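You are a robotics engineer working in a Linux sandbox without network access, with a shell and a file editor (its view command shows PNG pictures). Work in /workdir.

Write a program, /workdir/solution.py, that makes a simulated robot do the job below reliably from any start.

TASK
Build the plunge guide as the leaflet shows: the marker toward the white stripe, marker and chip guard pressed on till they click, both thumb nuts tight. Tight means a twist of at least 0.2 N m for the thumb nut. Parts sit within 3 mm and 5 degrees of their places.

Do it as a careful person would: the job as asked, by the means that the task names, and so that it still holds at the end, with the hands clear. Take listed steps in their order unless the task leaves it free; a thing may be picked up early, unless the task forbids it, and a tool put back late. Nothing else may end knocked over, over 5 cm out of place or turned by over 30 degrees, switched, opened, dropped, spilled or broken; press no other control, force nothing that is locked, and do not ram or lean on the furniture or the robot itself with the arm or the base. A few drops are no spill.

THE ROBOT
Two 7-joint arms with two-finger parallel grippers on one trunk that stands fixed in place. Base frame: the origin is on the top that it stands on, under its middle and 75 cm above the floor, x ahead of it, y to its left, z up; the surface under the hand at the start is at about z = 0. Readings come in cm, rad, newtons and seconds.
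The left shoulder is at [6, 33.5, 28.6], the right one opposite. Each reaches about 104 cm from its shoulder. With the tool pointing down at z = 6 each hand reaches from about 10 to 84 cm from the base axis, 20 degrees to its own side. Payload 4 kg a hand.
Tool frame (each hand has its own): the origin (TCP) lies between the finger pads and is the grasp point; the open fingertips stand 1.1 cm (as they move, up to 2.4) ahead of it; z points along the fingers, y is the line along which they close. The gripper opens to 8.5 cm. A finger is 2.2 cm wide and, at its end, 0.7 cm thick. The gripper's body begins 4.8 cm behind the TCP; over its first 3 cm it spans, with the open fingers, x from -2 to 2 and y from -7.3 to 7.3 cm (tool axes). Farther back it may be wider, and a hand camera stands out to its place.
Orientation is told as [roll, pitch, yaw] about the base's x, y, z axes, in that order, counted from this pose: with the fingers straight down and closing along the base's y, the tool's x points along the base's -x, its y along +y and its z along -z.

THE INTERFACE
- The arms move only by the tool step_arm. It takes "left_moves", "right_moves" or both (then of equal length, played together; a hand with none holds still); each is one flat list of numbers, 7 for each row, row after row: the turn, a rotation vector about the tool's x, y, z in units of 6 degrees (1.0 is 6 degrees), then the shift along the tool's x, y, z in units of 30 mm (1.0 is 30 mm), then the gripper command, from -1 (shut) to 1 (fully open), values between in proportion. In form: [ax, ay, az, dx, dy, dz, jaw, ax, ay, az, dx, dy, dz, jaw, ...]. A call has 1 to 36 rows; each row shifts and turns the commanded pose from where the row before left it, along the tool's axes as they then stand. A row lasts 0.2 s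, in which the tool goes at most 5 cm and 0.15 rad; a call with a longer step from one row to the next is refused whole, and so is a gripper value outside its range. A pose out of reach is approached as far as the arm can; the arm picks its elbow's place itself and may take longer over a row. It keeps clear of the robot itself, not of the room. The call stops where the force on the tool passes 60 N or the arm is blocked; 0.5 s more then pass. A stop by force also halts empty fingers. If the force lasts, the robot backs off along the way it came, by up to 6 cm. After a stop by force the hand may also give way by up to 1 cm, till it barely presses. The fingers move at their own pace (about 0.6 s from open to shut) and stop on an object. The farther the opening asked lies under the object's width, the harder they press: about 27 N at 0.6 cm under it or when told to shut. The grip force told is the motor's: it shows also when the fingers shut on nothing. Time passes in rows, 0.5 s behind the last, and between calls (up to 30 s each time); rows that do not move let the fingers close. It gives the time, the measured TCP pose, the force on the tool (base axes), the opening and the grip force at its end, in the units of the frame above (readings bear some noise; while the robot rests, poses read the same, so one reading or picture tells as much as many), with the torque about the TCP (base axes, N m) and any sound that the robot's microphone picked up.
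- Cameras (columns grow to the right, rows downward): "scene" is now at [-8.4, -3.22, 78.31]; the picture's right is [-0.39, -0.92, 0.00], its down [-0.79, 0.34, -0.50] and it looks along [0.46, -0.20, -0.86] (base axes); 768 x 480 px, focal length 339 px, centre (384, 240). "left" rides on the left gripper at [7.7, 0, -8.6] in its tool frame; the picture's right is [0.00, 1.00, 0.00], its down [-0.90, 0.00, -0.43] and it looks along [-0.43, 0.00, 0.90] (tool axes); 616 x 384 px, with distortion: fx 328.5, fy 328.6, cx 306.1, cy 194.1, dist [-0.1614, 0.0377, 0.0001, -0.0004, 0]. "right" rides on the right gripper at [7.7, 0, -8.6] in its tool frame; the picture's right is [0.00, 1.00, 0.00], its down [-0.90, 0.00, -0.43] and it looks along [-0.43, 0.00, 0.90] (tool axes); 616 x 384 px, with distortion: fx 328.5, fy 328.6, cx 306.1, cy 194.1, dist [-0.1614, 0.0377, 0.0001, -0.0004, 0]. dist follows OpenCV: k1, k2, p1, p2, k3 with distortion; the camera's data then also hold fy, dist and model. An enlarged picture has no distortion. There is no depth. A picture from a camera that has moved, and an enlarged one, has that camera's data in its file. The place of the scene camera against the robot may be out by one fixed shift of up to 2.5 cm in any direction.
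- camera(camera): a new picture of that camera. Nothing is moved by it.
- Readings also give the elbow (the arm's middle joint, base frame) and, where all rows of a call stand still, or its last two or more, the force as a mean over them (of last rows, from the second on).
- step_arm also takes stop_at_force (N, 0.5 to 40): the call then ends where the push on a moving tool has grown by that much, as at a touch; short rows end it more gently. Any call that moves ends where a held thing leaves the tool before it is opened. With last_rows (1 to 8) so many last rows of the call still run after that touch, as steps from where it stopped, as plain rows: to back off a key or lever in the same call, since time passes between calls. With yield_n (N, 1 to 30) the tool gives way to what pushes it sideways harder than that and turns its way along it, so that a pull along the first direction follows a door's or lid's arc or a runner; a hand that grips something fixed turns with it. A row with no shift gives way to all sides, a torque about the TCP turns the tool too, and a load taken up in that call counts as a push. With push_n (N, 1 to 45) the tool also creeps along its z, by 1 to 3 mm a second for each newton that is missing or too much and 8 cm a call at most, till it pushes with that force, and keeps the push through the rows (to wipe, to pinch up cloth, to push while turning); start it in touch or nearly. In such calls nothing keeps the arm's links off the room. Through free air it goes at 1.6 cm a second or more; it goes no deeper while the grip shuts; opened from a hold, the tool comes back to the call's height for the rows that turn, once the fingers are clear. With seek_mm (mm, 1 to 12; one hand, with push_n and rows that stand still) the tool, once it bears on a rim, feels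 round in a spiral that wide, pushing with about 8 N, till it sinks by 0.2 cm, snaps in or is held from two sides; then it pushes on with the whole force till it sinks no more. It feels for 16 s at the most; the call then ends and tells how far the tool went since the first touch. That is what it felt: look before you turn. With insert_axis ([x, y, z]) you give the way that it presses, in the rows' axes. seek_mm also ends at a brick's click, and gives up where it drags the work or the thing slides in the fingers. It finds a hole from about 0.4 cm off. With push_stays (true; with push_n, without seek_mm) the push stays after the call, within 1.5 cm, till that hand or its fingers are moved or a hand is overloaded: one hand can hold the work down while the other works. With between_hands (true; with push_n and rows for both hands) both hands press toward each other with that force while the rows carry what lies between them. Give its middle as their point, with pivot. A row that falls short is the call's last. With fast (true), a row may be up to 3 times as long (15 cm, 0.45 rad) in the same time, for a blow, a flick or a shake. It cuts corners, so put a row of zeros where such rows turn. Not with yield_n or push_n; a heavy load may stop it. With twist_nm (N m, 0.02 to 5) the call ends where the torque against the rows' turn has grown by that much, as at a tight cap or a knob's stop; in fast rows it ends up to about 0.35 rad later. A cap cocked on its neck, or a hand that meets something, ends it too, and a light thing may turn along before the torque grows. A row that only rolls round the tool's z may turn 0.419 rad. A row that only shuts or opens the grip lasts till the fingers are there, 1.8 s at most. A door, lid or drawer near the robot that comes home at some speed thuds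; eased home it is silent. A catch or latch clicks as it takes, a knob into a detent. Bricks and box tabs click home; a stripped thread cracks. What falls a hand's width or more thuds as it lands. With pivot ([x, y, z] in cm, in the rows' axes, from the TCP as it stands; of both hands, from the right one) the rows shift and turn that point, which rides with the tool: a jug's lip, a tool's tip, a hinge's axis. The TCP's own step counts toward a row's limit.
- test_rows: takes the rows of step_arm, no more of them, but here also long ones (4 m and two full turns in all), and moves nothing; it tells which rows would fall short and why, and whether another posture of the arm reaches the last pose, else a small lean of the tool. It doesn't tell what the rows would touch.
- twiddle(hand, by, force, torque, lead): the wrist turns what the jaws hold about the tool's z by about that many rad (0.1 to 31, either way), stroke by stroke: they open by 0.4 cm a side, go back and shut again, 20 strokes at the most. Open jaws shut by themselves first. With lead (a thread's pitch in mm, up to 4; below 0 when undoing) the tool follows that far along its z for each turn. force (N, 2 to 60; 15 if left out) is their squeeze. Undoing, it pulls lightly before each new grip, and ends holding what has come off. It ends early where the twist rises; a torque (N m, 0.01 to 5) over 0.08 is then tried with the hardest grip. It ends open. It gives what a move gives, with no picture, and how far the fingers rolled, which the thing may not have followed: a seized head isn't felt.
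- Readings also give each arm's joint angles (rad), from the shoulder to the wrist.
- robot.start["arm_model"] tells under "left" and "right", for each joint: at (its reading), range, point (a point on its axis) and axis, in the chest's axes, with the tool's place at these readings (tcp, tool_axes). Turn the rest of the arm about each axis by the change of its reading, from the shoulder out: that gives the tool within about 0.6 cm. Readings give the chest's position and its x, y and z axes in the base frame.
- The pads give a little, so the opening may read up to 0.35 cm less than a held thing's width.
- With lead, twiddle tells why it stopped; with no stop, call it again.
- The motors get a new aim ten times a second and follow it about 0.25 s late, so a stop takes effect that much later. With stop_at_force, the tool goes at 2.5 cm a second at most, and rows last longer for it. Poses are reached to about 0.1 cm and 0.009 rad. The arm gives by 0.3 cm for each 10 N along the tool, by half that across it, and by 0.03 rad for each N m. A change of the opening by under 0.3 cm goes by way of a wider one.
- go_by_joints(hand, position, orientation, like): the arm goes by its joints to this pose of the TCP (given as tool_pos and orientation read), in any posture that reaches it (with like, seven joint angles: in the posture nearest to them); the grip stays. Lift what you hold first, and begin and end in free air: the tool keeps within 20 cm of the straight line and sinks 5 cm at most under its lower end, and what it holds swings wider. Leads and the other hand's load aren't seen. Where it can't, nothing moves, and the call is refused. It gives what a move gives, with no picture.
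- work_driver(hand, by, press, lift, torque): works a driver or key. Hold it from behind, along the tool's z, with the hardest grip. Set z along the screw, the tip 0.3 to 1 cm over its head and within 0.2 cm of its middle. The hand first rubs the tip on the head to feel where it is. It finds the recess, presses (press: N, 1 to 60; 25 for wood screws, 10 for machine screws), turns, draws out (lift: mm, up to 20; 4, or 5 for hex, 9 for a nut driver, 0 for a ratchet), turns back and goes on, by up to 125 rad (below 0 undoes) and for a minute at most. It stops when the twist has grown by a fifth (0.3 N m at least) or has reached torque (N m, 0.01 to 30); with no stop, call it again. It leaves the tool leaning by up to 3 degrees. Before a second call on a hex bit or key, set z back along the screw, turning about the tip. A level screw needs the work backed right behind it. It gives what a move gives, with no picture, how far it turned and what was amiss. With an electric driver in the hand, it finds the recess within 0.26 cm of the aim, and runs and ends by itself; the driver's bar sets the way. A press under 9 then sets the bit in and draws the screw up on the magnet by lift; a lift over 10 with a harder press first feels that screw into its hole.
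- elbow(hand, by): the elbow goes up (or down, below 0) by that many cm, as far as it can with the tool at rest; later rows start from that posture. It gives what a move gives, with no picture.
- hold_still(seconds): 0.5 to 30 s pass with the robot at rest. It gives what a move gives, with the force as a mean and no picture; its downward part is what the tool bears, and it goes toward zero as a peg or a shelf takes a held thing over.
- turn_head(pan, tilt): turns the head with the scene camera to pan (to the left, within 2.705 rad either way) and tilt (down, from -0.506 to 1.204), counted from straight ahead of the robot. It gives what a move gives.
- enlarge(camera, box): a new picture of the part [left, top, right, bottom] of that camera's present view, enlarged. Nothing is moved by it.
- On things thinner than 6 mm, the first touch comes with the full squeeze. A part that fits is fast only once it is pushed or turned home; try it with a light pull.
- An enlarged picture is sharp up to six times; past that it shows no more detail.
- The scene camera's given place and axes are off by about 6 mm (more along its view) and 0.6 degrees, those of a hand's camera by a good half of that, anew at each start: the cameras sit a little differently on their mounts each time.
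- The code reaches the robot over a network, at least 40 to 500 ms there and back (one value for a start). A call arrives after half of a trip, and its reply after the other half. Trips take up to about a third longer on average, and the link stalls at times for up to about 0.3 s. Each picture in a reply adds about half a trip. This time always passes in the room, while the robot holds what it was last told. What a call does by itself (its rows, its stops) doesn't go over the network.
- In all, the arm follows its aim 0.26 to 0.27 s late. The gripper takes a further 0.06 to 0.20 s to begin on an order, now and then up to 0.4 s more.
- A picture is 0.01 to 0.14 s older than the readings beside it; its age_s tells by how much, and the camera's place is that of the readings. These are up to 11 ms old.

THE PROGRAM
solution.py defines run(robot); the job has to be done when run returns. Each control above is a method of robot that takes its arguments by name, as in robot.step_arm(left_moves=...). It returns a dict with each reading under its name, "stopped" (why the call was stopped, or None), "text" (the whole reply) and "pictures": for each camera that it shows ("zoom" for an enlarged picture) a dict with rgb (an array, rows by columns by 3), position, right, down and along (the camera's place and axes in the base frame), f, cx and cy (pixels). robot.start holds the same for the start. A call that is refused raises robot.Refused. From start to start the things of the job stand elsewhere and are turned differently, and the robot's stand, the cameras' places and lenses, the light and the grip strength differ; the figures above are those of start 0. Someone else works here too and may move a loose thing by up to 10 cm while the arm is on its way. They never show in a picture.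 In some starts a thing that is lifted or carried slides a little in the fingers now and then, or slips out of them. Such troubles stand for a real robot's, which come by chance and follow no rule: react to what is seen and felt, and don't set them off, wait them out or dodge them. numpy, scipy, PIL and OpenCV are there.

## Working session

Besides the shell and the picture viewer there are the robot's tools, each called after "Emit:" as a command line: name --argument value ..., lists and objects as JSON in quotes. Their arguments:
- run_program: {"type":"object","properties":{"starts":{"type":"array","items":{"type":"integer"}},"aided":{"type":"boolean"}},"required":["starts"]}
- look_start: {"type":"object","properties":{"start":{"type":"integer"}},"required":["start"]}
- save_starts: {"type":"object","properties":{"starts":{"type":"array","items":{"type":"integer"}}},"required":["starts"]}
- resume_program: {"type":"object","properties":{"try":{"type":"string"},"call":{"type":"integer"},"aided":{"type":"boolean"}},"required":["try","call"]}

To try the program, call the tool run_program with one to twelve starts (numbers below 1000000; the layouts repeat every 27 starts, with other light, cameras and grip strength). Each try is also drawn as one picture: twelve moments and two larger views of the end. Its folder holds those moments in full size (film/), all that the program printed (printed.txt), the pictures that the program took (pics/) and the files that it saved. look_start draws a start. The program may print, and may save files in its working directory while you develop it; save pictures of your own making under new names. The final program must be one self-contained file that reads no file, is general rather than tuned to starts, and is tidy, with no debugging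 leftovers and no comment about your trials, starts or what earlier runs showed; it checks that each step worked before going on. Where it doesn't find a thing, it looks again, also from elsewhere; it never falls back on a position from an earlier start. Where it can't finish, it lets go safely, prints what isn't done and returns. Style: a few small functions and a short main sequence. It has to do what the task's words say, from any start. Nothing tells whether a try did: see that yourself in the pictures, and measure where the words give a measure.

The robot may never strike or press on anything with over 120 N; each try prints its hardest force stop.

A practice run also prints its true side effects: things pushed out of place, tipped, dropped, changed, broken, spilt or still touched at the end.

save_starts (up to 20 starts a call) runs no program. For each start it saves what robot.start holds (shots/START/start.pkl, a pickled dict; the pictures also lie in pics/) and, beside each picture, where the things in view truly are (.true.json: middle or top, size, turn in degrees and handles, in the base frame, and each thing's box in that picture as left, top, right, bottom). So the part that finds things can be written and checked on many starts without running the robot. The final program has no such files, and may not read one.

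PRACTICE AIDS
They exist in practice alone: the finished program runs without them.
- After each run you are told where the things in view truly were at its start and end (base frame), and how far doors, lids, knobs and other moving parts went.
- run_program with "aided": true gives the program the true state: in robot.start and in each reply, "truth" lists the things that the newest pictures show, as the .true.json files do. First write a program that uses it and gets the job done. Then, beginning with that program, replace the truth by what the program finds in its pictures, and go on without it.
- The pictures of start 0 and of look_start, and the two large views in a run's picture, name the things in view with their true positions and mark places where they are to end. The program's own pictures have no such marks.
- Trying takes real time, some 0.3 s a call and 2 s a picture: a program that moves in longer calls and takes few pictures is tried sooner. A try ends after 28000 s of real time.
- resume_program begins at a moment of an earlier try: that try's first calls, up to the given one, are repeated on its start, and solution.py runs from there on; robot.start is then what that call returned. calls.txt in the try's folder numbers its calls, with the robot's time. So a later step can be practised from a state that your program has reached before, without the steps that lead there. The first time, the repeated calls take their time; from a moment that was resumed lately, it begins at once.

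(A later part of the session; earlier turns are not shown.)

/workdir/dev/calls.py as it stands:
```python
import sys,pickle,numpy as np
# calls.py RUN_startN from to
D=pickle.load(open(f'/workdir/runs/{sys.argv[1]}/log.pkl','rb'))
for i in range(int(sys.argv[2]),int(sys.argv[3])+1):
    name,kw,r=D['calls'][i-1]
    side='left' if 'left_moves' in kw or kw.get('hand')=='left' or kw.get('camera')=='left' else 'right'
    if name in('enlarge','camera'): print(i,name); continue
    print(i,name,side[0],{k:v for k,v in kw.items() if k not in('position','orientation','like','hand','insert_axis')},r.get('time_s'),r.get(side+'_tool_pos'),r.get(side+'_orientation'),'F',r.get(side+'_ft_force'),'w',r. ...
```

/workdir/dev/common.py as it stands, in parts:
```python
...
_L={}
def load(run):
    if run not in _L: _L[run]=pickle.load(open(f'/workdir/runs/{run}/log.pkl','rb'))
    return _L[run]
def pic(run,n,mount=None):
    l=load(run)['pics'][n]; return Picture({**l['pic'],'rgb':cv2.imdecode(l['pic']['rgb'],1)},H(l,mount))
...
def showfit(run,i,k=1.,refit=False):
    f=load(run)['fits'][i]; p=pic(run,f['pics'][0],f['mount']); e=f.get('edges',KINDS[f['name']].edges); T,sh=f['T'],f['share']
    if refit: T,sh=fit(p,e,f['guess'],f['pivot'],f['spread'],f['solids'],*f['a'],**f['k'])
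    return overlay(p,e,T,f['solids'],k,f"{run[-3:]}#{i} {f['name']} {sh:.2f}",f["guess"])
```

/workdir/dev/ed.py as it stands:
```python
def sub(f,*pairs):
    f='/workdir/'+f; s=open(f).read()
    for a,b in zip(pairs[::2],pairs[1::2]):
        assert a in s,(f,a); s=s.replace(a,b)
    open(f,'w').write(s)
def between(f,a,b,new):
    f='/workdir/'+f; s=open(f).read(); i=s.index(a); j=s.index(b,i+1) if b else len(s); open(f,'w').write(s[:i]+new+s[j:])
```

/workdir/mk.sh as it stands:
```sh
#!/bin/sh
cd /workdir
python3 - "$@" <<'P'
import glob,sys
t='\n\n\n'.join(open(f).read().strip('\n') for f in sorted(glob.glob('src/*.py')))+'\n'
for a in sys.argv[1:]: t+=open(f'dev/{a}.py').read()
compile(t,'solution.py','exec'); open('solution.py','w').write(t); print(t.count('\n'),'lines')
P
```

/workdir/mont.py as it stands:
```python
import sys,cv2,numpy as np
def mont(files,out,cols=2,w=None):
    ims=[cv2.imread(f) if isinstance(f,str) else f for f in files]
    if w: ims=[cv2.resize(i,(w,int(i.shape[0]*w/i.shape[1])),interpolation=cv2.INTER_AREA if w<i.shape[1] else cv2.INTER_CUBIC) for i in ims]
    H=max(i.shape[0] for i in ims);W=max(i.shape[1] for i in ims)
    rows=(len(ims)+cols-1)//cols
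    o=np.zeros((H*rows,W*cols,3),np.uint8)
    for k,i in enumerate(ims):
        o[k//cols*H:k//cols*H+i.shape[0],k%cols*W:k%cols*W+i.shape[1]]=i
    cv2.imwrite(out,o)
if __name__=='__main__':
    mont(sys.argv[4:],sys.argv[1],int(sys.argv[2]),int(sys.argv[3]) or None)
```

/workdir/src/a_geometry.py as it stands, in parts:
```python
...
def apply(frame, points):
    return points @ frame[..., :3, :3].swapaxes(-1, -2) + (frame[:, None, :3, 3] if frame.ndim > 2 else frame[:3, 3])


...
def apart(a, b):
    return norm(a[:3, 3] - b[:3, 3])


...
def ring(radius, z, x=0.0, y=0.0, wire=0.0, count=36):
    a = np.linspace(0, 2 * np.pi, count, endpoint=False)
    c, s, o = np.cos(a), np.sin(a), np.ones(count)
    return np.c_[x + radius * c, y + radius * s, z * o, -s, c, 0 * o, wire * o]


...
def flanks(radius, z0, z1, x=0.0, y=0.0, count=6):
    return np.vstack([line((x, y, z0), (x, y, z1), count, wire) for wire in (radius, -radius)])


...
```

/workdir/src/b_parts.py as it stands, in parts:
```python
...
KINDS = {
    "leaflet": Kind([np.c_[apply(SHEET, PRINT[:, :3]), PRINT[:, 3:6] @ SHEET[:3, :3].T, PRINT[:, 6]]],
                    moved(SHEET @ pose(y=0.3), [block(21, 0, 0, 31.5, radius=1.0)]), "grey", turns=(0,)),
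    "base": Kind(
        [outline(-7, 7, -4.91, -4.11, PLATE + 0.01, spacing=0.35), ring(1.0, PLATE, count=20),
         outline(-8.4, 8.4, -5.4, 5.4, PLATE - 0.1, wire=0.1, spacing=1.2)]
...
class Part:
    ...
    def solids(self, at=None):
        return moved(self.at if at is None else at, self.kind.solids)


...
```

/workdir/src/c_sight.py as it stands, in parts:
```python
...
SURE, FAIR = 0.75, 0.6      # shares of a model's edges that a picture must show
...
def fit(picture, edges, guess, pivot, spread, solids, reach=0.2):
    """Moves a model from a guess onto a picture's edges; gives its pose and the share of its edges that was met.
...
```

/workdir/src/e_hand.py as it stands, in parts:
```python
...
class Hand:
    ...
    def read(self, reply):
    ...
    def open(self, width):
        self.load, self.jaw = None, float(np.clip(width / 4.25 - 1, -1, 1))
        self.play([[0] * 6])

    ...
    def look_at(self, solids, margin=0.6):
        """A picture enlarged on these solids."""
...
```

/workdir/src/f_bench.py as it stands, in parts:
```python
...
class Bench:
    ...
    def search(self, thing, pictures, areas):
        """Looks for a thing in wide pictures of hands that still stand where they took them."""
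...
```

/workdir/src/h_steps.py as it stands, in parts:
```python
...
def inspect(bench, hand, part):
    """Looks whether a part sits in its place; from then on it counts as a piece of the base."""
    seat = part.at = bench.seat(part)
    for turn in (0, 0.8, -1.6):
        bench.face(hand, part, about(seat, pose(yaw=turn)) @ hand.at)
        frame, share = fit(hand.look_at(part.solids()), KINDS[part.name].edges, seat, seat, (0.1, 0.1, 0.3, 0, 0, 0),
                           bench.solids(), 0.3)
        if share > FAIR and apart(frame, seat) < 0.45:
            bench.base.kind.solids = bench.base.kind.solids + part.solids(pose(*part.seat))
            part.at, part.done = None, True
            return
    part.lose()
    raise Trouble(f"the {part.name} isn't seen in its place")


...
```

```bash
cd /workdir && for r in runs/028_start*; do echo == $r; grep -B3 "inspect .* spindle" $r/log.txt | cut -c1-200; done
```

```text
== runs/028_start62
[248 402s] lower left done True off [ 0.02 -0.05 -0.  ] (0,) cpu 0.0
[250 406s] put left done w 1.94 q [-1.   0.2 -0.   1.8  0.   1.1 -0. ] cpu 1.2
[252 407s]   fit#84 spindle l 0.76 at [25.71  2.12  2.75] p0 d [0.11 0.09 0.25] [0. 0. 0.] true-off [ 0.01 -0.08  0.25] tilt 0
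[252 407s] inspect left spindle done w 1.94 q [-1.   0.2 -0.   1.8  0.   1.1 -0. ] cpu 0.5
== runs/028_start63
[291 469s] lower left done True off [-0.04 -0.02 -0.  ] (0,) cpu 0.0
[293 472s] put left done w 1.87 q [-0.7 -0.2 -0.   2.3 -0.   1.1 -0.1] cpu 1.0
[295 473s]   fit#96 spindle l 0.83 at [20.17 19.48  2.7 ] p0 d [0.06 0.06 0.2 ] [ 0.  0. -0.] true-off [ 0.07 -0.02  0.2 ] tilt 0
[295 473s] inspect left spindle done w 1.87 q [-0.7 -0.2  0.   2.3 -0.   1.1 -0.1] cpu 0.4
== runs/028_start66
[245 414s] lower left done True off [0.08 0.01 0.02] (0,) cpu 0.0
[247 417s] put left done w 1.87 q [-1.   0.2  0.1  1.9 -0.   1.1 -0. ] cpu 1.2
[249 419s]   fit#81 spindle l 0.84 at [25.19  3.23  2.71] p0 d [0.01 0.07 0.21] [0. 0. 0.] true-off [0.09 0.03 0.21] tilt 0
[249 419s] inspect left spindle done w 1.87 q [-1.   0.2  0.1  1.9 -0.   1.1 -0. ] cpu 0.5
== runs/028_start70
[266 442s] lower left done True off [-0.03 -0.05 -0.01] (0,) cpu 0.0
[268 445s] put left done w 1.9 q [-1.1  0.   0.2  2.  -0.   1.1  0.4] cpu 1.2
[270 446s]   fit#86 spindle l 0.87 at [21.9   8.49  2.66] p0 d [0.08 0.01 0.16] [0. 0. 0.] true-off [ 0.   -0.11  0.16] tilt 0
[270 446s] inspect left spindle done w 1.9 q [-1.1  0.   0.2  2.  -0.   1.1  0.4] cpu 0.4
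== runs/028_start71
[292 586s] lower left done True off [-0.03  0.05 -0.02] (0,) cpu 0.0
[294 590s] put left done w 2.01 q [-0.5 -0.1 -0.1  2.1 -0.   1.1  0.5] cpu 1.1
[296 592s]   fit#92 spindle l 0.86 at [26.85 18.05  2.85] p0 d [0.08 0.05 0.35] [0. 0. 0.] true-off [ 0.05 -0.05  0.35] tilt 0
[296 592s] inspect left spindle done w 2.01 q [-0.5 -0.1 -0.1  2.1 -0.   1.1  0.5] cpu 0.5
== runs/028_start77
[320 563s] lower left done True off [ 0.   -0.1  -0.01] (0,) cpu 0.0
[322 566s] put left done w 1.89 q [-0.6 -0.1  0.   2.1  0.   1.1 -0.3] cpu 1.1
[324 567s]   fit#114 spindle l 0.85 at [26.98 18.91  2.69] p0 d [0.08 0.06 0.19] [0. 0. 0.] true-off [0.08 0.01 0.19] tilt 0
[324 567s] inspect left spindle done w 1.89 q [-0.6 -0.1  0.   2.1  0.   1.1 -0.3] cpu 0.5
```

```bash
cd /workdir && sed -n 158,170p runs/028_start63/log.txt | cut -c1-400; python3 dev/calls.py 028_start63 303 322 | cut -c1-220; grep -h "lower .* off" runs/02[58]_start*/log.txt | awk '{print $3,$4,$6,$8,$9,$10,$11,$12}' | tail -0; for r in runs/025_start* runs/028_start*; do grep -A14 "take .* bridge done" $r/log.txt | grep "F;\|lower\|press" | cut -c1-70 | tr '\n' '|'; echo; done
```

```text
[303 485s]   fit#99 bridge l 0.92 at [ 13.28 -16.16   1.01] p0 d [-0.01 -0.    0.01] [-0. -0. -0.] true-off [0.08 0.04 0.01] tilt 0 yaw -179.9
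[303 485s] take left bridge done w 3.39 q [-1.4  0.8  0.   1.7 -0.   0.7 -1.5] cpu 0.5
[306 493s]   fit#100 base l 0.75 at [20.1  19.57  0.  ] p0 d [0.   0.02 0.  ] [ 0.   0.  -0.1] true-off [0.1  0.07 0.  ] tilt 0 yaw -0.1
[308 496s]   fit#101 bridge l 0.81 at [20.1  19.61 20.17] p0 d [-0.04  0.02  0.01] [ 0.  -0.1 -0.2] true-off [ 0.    0.01 -0.03] tilt 0 yaw 179.8
[308 496s]   fit#102 bridge l 0.80 at [20.1  19.62 20.16] p0 d [-0.04  0.02  0.1 ] [ 0.  -0.1 -0.2] true-off [ 0.    0.01 -0.04] tilt 0 yaw 179.8
[308 496s] SLID [-0.04  0.02  0.01] [ 0.  -0.1 -0.2]
[313 502s]   > step_arm stopped in row 5 (left hand): F; the commanded pose now lies on the row's line, as far along as the tool got
[317 506s]   > step_arm stopped in row 5 (left hand): F; the commanded pose now lies on the row's line, as far along as the tool got
[318 526s]   > step_arm the left tool went since the first touch: [0.05, -0.16, -0.06]
[318 526s] press left done 12 z 17.37 cpu 0.0
[318 526s] lower left done True off [ 0.09 -0.26 -0.05] (0,) cpu 0.0
[320 530s] put left done w 4.37 q [-0.7 -0.2 -0.1  2.2  0.   1.1  0.4] cpu 0.9
[322 531s]   fit#103 bridge l 0.43 at [20.19 19.54 14.79] p0 d [ 0.06  0.08 -0.21] [0. 0. 0.] true-off [-0.01  0.04 -0.21] tilt 0 yaw -3.1
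303 enlarge
304 step_arm l {'left_moves': 5} 487.4 [13.17, -16.11, 11.47] [0.004, -0.004, -3.068] F [0.1, 0.2, -0.9] w 3.39 36.6 
305 go_by_joints l {} 492.8 [11.69, 16.43, 25.99] [0.005, -0.003, 1.923] F [-0.1, 0.4, -1.7] w 3.39 36.6 
306 enlarge
307 go_by_joints l {} 495.5 [20.09, 19.64, 22.61] [0.002, -0.005, 1.924] F [0.6, -0.4, -1.4] w 3.39 36.8 
308 enlarge
309 step_arm l {'left_moves': 4, 'stop_at_force': 6} 497.3 [20.08, 19.65, 21.03] [0.002, -0.005, 1.922] F [0.0, -0.5, -1.7] w 3.39 37.3 
310 step_arm l {'left_moves': 2, 'stop_at_force': 6} 498.3 [20.1, 19.63, 20.54] [0.002, 0.003, 1.921] F [-0.1, 0.7, -0.6] w 3.39 36.9 
311 step_arm l {'left_moves': 1, 'stop_at_force': 6} 499.1 [20.13, 19.57, 20.13] [0.002, -0.005, 1.931] F [0.2, -0.8, -1.7] w 3.39 36.8 
312 step_arm l {'left_moves': 1, 'stop_at_force': 6} 500.0 [20.1, 19.67, 19.89] [0.002, -0.005, 1.921] F [0.3, 0.2, -1.7] w 3.39 36.5 
313 step_arm l {'left_moves': 14, 'stop_at_force': 6} 501.5 [20.09, 19.58, 19.5] [0.002, 0.002, 1.923] F [-0.1, -0.7, -0.8] w 3.39 36.8 stopped in row 5 (left hand): the force on the too
314 step_arm l {'left_moves': 2, 'stop_at_force': 6} 502.7 [20.1, 19.73, 20.3] [0.0, -0.005, 1.921] F [0.4, -0.1, -1.7] w 3.39 36.7 
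315 step_arm l {'left_moves': 1, 'stop_at_force': 6} 503.5 [20.13, 19.71, 19.85] [0.0, -0.003, 1.93] F [0.0, 0.0, -1.6] w 3.39 36.4 
316 step_arm l {'left_moves': 1, 'stop_at_force': 6} 504.4 [20.09, 19.69, 19.95] [0.0, 0.005, 1.92] F [0.4, -0.3, -1.5] w 3.39 36.8 
317 step_arm l {'left_moves': 14, 'stop_at_force': 6} 506.1 [20.08, 19.56, 19.41] [0.004, 0.005, 1.918] F [-2.5, -2.7, -1.5] w 3.39 36.7 stopped in row 5 (left hand): the force on the too
318 step_arm l {'left_moves': 5, 'push_n': 12, 'seek_mm': 3} 526.3 [20.12, 19.4, 17.37] [-0.024, 0.014, 1.978] F [9.7, -4.6, 6.9] w 3.39 37.0 
319 step_arm l {'left_moves': 1} 528.3 [20.14, 19.42, 17.36] [-0.024, 0.014, 1.978] F [0.3, -0.1, -0.6] w 4.37 0.1 
320 step_arm l {'left_moves': 5} 529.9 [19.62, 19.69, 24.99] [-0.015, 0.005, 1.995] F [0.6, 0.3, -0.2] w 4.37 0.1 
321 step_arm l {'left_moves': 2} 531.3 [19.62, 19.7, 24.94] [-0.015, 0.004, 1.995] F [0.4, -0.8, 0.4] w 4.37 0.0 
322 enlarge
[312 546s]   > step_arm stopped in row 6 (left hand): F; the commanded|[317 554s]   > step_arm stopped in row 14 (left hand): F; the commande|[317 554s] lower left done True off [0.07 0.09 0.04] (0,) cpu 0.0|
[430 764s]   > step_arm stops so far: 2 | stopped in row 5 (right hand|[454 801s]   > step_arm stops so far: 2 | stopped in row 6 (left hand)|[456 807s]   > step_arm stops so far: 2 | stopped in row 16 (left hand|[456 807s] lower left done True off [-0.03  0.02 -0.02] (0,) cpu 0.0|
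[461 844s]   > step_arm stopped in row 6 (left hand): F; the commanded|[464 847s]   > step_arm stopped in row 4 (left hand): F; the commanded|[465 852s] press left done 12 z 17.45 cpu 0.0|[465 852s] lower left done True off [-0.2   0.    0.01] (0,) cpu 0.0|
[307 541s]   > step_arm stopped in row 15 (right hand): F; the command|[307 541s] lower right done True off [-0.04 -0.02 -0.01] (0,) cpu 0.0|
[283 504s]   > step_arm stopped in row 5 (left hand): F; the commanded|[285 508s]   > step_arm stopped in row 7 (left hand): F; the commanded|[286 511s] press left done 12 z 17.64 cpu 0.0|[286 511s] lower left done True off [ 0.06  0.19 -0.08] (0,) cpu 0.0|
[348 666s]   > step_arm stopped in row 5 (left hand): F; the commanded|[351 670s]   > step_arm stopped in row 5 (left hand): F; the commanded|[352 673s] press left done 12 z 17.44 cpu 0.0|[352 673s] lower left done True off [-0.04  0.06  0.05] (0,) cpu 0.0|
[313 604s]   > step_arm stopped in row 6 (right hand): F; the commande|[315 607s]   > step_arm stopped in row 7 (right hand): F; the commande|[316 610s] press right done 12 z 17.55 cpu 0.0|[316 610s] lower right done True off [ 0.07 -0.04  0.  ] (0,) cpu 0.0|
[317 548s]   > step_arm stopped in row 16 (left hand): F; the commande|[317 548s] lower left done True off [0.06 0.   0.01] (0,) cpu 0.0|
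[271 440s]   > step_arm stopped in row 15 (right hand): F; the command|[271 440s] lower right done True off [-0.02  0.02 -0.02] (0,) cpu 0.0|
[313 502s]   > step_arm stopped in row 5 (left hand): F; the commanded|[317 506s]   > step_arm stopped in row 5 (left hand): F; the commanded|[318 526s] press left done 12 z 17.37 cpu 0.0|[318 526s] lower left done True off [ 0.09 -0.26 -0.05] (0,) cpu 0.0|
[267 448s]   > step_arm stopped in row 14 (left hand): F; the commande|[267 448s] lower left done True off [ 0.   -0.1  -0.01] (0,) cpu 0.0|
[289 474s]   > step_arm stopped in row 6 (left hand): F; the commanded|[292 478s]   > step_arm stopped in row 6 (left hand): F; the commanded|[293 481s] press left done 12 z 17.55 cpu 0.0|[293 481s] lower left done True off [-0.06  0.1  -0.02] (0,) cpu 0.0|
[314 628s]   > step_arm stopped in row 14 (left hand): F; the commande|[314 628s] lower left done True off [-0.08 -0.04  0.11] (0,) cpu 0.0|
[343 598s]   > step_arm stopped in row 8 (right hand): F; the commande|[346 603s] lower right done True off [ 0.05 -0.01 -0.01] (0,) cpu 0.0|
```

```bash
cd /workdir && cat dev/sf.py; python3 - <<'P'
exec(open('/workdir/dev/common.py').read())
ims=[showfit('028_start71',92,1.5),showfit('028_start62',84,1.5),showfit('028_start63',101,1.5),showfit('028_start63',103,1.5)]
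cv2.imwrite('/tmp/a.png',np.vstack([np.hstack(ims[:2]),np.hstack(ims[2:])]))
P
```

```text
exec(open('/workdir/dev/common.py').read())
ims=[]; re='-r' in sys.argv
for a in sys.argv[1:]:
    if a[0]=='-': continue
    if '_' in a: run=a
    elif a[0]=='p': ims.append(overlay(pic(run,int(a[1:])),label=a))
    else: ims.append(showfit(run,int(a),refit=re))
mont(ims,'/tmp/a.png',3 if len(ims)>4 else 2)
```

View /tmp/a.png

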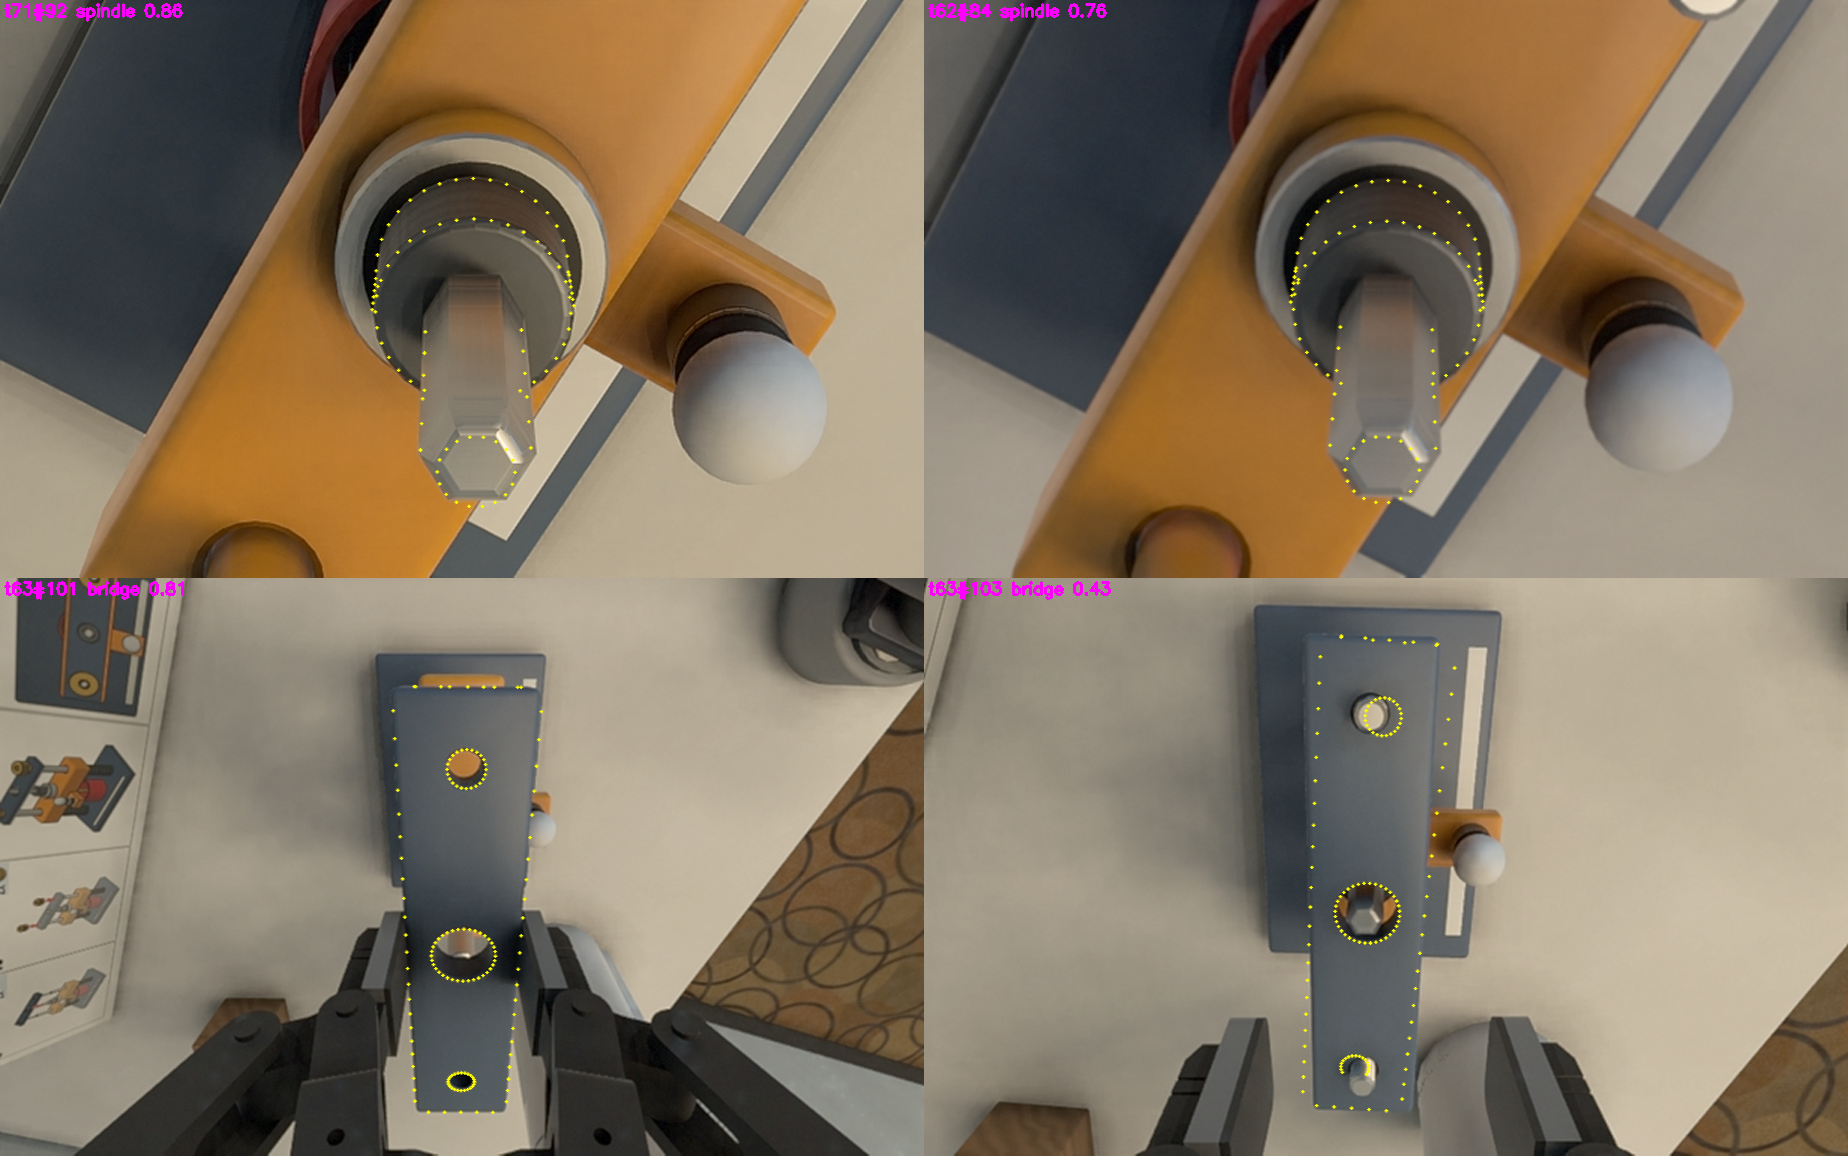

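```bash
cd /workdir && cat > /tmp/sp.py <<'P'
exec(open('/workdir/dev/common.py').read())
def model(r=1.06,z=10.35,top=0.35,fl=0.51):
    return np.vstack([ring(r, z), flanks(1.1, 9.1, 10.3), ring(1.1, 9.02), ring(top, 14.4, count=18),
         flanks(fl, 10.6, 14.2), flanks(0.5, 4.8, 9.0, count=12), flanks(0.39, 0.3, 4.3, count=8), ring(0.38, 0.1, count=16)])
cases=[]
for run in [os.path.basename(r) for r in sorted(glob.glob('/workdir/runs/025_*')+glob.glob('/workdir/runs/028_*'))]:
    L=load(run)
    for f in L['fits']:
        if f['name']=='spindle' and f['share']>0.6:
            l=L['pics'][f['pics'][0]]; t=[t for t in l['truth'] or [] if t['name']=='drill spindle']
            if not t or t[0]['tilt']>3: continue
            kind='inspect' if tuple(f['spread'])==(0.1,0.1,0.3,0,0,0) else 'load' if f['spread'][1]==0.05 else 'stand'
            cases.append((kind,pic(run,f['pics'][0],f['mount']),f,np.array(t[0]['centre'])))
    _L.clear()
for name,e in dict(old=model(),a=model(1.09,10.3),b=model(1.1,10.25),c=model(1.09,10.3,0.33),d=model(1.09,10.3,0.38),e=model(1.1,10.3,0.35,0.53)).items():
    out={}
    for kind,p,f,c in cases:
        T,s=fit(p,e,f['guess'],f['pivot'],f['spread'],f['solids'],*f['a'],**f['k'])
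        d=apply(T,np.array((0,0,7.2)))-c; out.setdefault(kind,[]).append((norm(d[:2]),d[2],s))
    print(name,*[f"{k}[{len(v)}] xy {np.mean(v,0)[0]:.2f} z {np.mean(v,0)[1]:.2f}±{np.std(v,0)[1]:.2f} s {np.mean(v,0)[2]:.2f}/{np.min(v,0)[2]:.2f} |" for k,v in sorted(out.items())])
P
python3 /tmp/sp.py
```

```text
old inspect[14] xy 0.09 z 0.22±0.06 s 0.85/0.76 | load[42] xy 0.08 z -0.03±0.06 s 0.82/0.69 | stand[43] xy 0.09 z 0.00±0.00 s 0.85/0.71 |
a inspect[14] xy 0.07 z 0.21±0.05 s 0.89/0.80 | load[42] xy 0.09 z -0.05±0.06 s 0.77/0.66 | stand[43] xy 0.10 z 0.00±0.00 s 0.85/0.75 |
b inspect[14] xy 0.06 z 0.16±0.07 s 0.85/0.75 | load[42] xy 0.09 z -0.06±0.06 s 0.75/0.63 | stand[43] xy 0.10 z 0.00±0.00 s 0.83/0.70 |
c inspect[14] xy 0.08 z 0.21±0.05 s 0.88/0.77 | load[42] xy 0.08 z -0.04±0.06 s 0.76/0.65 | stand[43] xy 0.10 z 0.00±0.00 s 0.86/0.74 |
d inspect[14] xy 0.07 z 0.19±0.07 s 0.86/0.72 | load[42] xy 0.09 z -0.08±0.06 s 0.78/0.64 | stand[43] xy 0.09 z 0.00±0.00 s 0.84/0.75 |
e inspect[14] xy 0.06 z 0.17±0.05 s 0.86/0.79 | load[42] xy 0.09 z -0.07±0.05 s 0.75/0.63 | stand[43] xy 0.10 z 0.00±0.00 s 0.86/0.71 |
```

```bash
cd /workdir && python3 - <<'P'
import re,glob,numpy as np,collections
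D=collections.defaultdict(list)
for f in sorted(glob.glob('runs/02[3458]_start*/log.txt')):
    L=open(f).read().split('\n')
    for i,l in enumerate(L):
        m=re.search(r'inspect (left|right) (.*) done',l)
        if m:
            k=re.search(r' ([01]\.\d\d) at .* d \[([^\]]*)\]',L[i-1])
            if k: d=np.array(k.group(2).split(),float); D[m.group(2)].append((np.hypot(*d[:2]),d[2],float(k.group(1))))
for n,v in D.items():
    v=np.array(v); print(f"{n:12s} n{len(v)} xy {v[:,0].mean():.2f} max {v[:,0].max():.2f} z {v[:,1].mean():.2f}±{v[:,1].std():.2f} [{v[:,1].min():.2f},{v[:,1].max():.2f}] share {v[:,2].mean():.2f} min {v[:,2].min():.2f}")
P
```

```text
drill bush   n26 xy 0.05 max 0.11 z -0.02±0.05 [-0.11,0.11] share 0.97 min 0.92
chip guard   n26 xy 0.05 max 0.11 z 0.08±0.02 [0.03,0.13] share 0.96 min 0.86
spring       n52 xy 0.06 max 0.19 z 0.11±0.07 [-0.06,0.33] share 0.97 min 0.87
carriage     n22 xy 0.04 max 0.09 z 0.10±0.03 [0.04,0.15] share 0.74 min 0.63
marker       n22 xy 0.09 max 0.21 z 0.00±0.06 [-0.09,0.09] share 0.95 min 0.88
bearing      n22 xy 0.06 max 0.12 z 0.02±0.02 [-0.02,0.06] share 0.97 min 0.89
spindle      n22 xy 0.10 max 0.29 z 0.19±0.08 [-0.06,0.35] share 0.83 min 0.60
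bridge       n21 xy 0.07 max 0.26 z 0.02±0.03 [-0.03,0.10] share 0.87 min 0.77
thumb nut    n42 xy 0.06 max 0.14 z -0.01±0.05 [-0.08,0.19] share 0.96 min 0.87
```

```bash
cd /workdir && python3 - <<'P'
import sys; sys.path.insert(0,'dev')
from ed import sub
sub('src/h_steps.py','''        frame, share = fit(hand.look_at(part.solids()), KINDS[part.name].edges, seat, seat, (0.1, 0.1, 0.3, 0, 0, 0),
                           bench.solids(), 0.3)
        if share > FAIR and apart(frame, seat) < 0.45:
''','''        frame, share = fit(hand.look_at(part.solids()), KINDS[part.name].edges, seat, seat, (0.1, 0.1, 0.3, 0, 0, 0),
                           bench.solids(), 0.3)
        if share > FAIR and norm((frame - seat)[:3, 3] / (0.45, 0.45, 0.55)) < 1:
''')
P
cat dev/drop.py; cat dev/story.py
```

```text
# practice only: lets each part fall once, to exercise the recovery
_dropped = set(); _bring = bring
def bring(bench, hand):
    part = hand.load; rng = np.random.default_rng([bench.parts.index(part), int(bench.hands[0].view.given[0, 3] * 1e3)])
    if part not in _dropped and rng.random() < _P.get(part.name, 0.3):
        _dropped.add(part); hand.rise()
        seat = best_put(bench, hand, part, inv(hand.held))[1]; f = rng.uniform(*_F) ** 2 / 0.6
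        goal = pose(*(f * (seat - part.at))[:2, 3], rng.uniform(0, 10)) @ hand.at @ pose(pitch=rng.uniform(-0.6, 0.6))
        for lift in (0, 6, 12):
            if strain(hand.sign, [raised(goal, lift)], hand.balls(), bench.obstacles(hand)) < 3: bench.go(hand, raised(goal, lift)); break
        note('DROP', part.name, part.at[:3, 3].round(1)); hand.jaw = 1.0; hand.play([[0] * 6]); hand.width = 0.0
        try: hand.check_load()
        finally: hand.width = 8.5
    _dropped.add(part)
    return _bring(bench, hand)
_P = {"thumb nut": 0.15, "marker": 0.15, "spindle": 0.4, "bridge": 0.5, "carriage": 0.5, "drill bush": 0.2, "chip guard": 0.2, "spring": 0.1}; _F = (0.0, 0.6)
import sys,re,glob
# story.py RUNPREFIX [starts]: drops, plans and troubles; a fit only where it is the last before a plan or a take
for d in sorted(glob.glob(f'/workdir/runs/{sys.argv[1]}_start*'),key=lambda d:int(d.split('start')[-1])):
    if sys.argv[2:] and d.split('start')[-1] not in sys.argv[2:]: continue
    print('==',d.split('/')[-1]); best=None; seen=set(); odd=False
    for l in open(d+'/log.txt'):
        l=re.sub(r'\s+',' ',l.replace('np.float64','')).strip(); l=re.sub(r' cpu [\d.]+$|; the commanded.*','',l); l=re.sub(r'^\[(\d+) \d+s\]',r'\1',l)
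        m=re.search(r'fit#(\d+) (.*?) [lr] ([\d.]+) at (\[.*?\]) (p\d+).*?(true-off.*)?$',l)
        if m:
            if m[2] not in('base','stand') and (best is None or float(m[3])>best[0]): best=(float(m[3]),f'#{m[1]} {m[2]} {m[3]} {m[4]} {m[5]} {m[6]}')
            continue
        if 'find_parts done' in l:
            if odd and best and best[1].split(' ',1)[1][:22] not in seen: print('      found',best[1]); seen.add(best[1].split(' ',1)[1][:22])
        elif re.search('RELEASE|DROP|Error|REFUSED|press |False|limit|END|NOTE',l) or (odd and re.search('plan .* done|SLID',l)) or ('> ' in l and 'stopped' in l and not l.endswith('F') and 'torque asked' not in l):
            odd|='RELEASE' in l
            if l.split(' ',1)[1] not in seen or 'no hand' not in l: print('  ',l[:150])
            seen.add(l.split(' ',1)[1])
        elif 'inspect' in l and 'done' in l: odd=False
        best=None
```

```bash
cd /workdir && ./mk.sh wrap quick drop
```

```text
1603 lines
```

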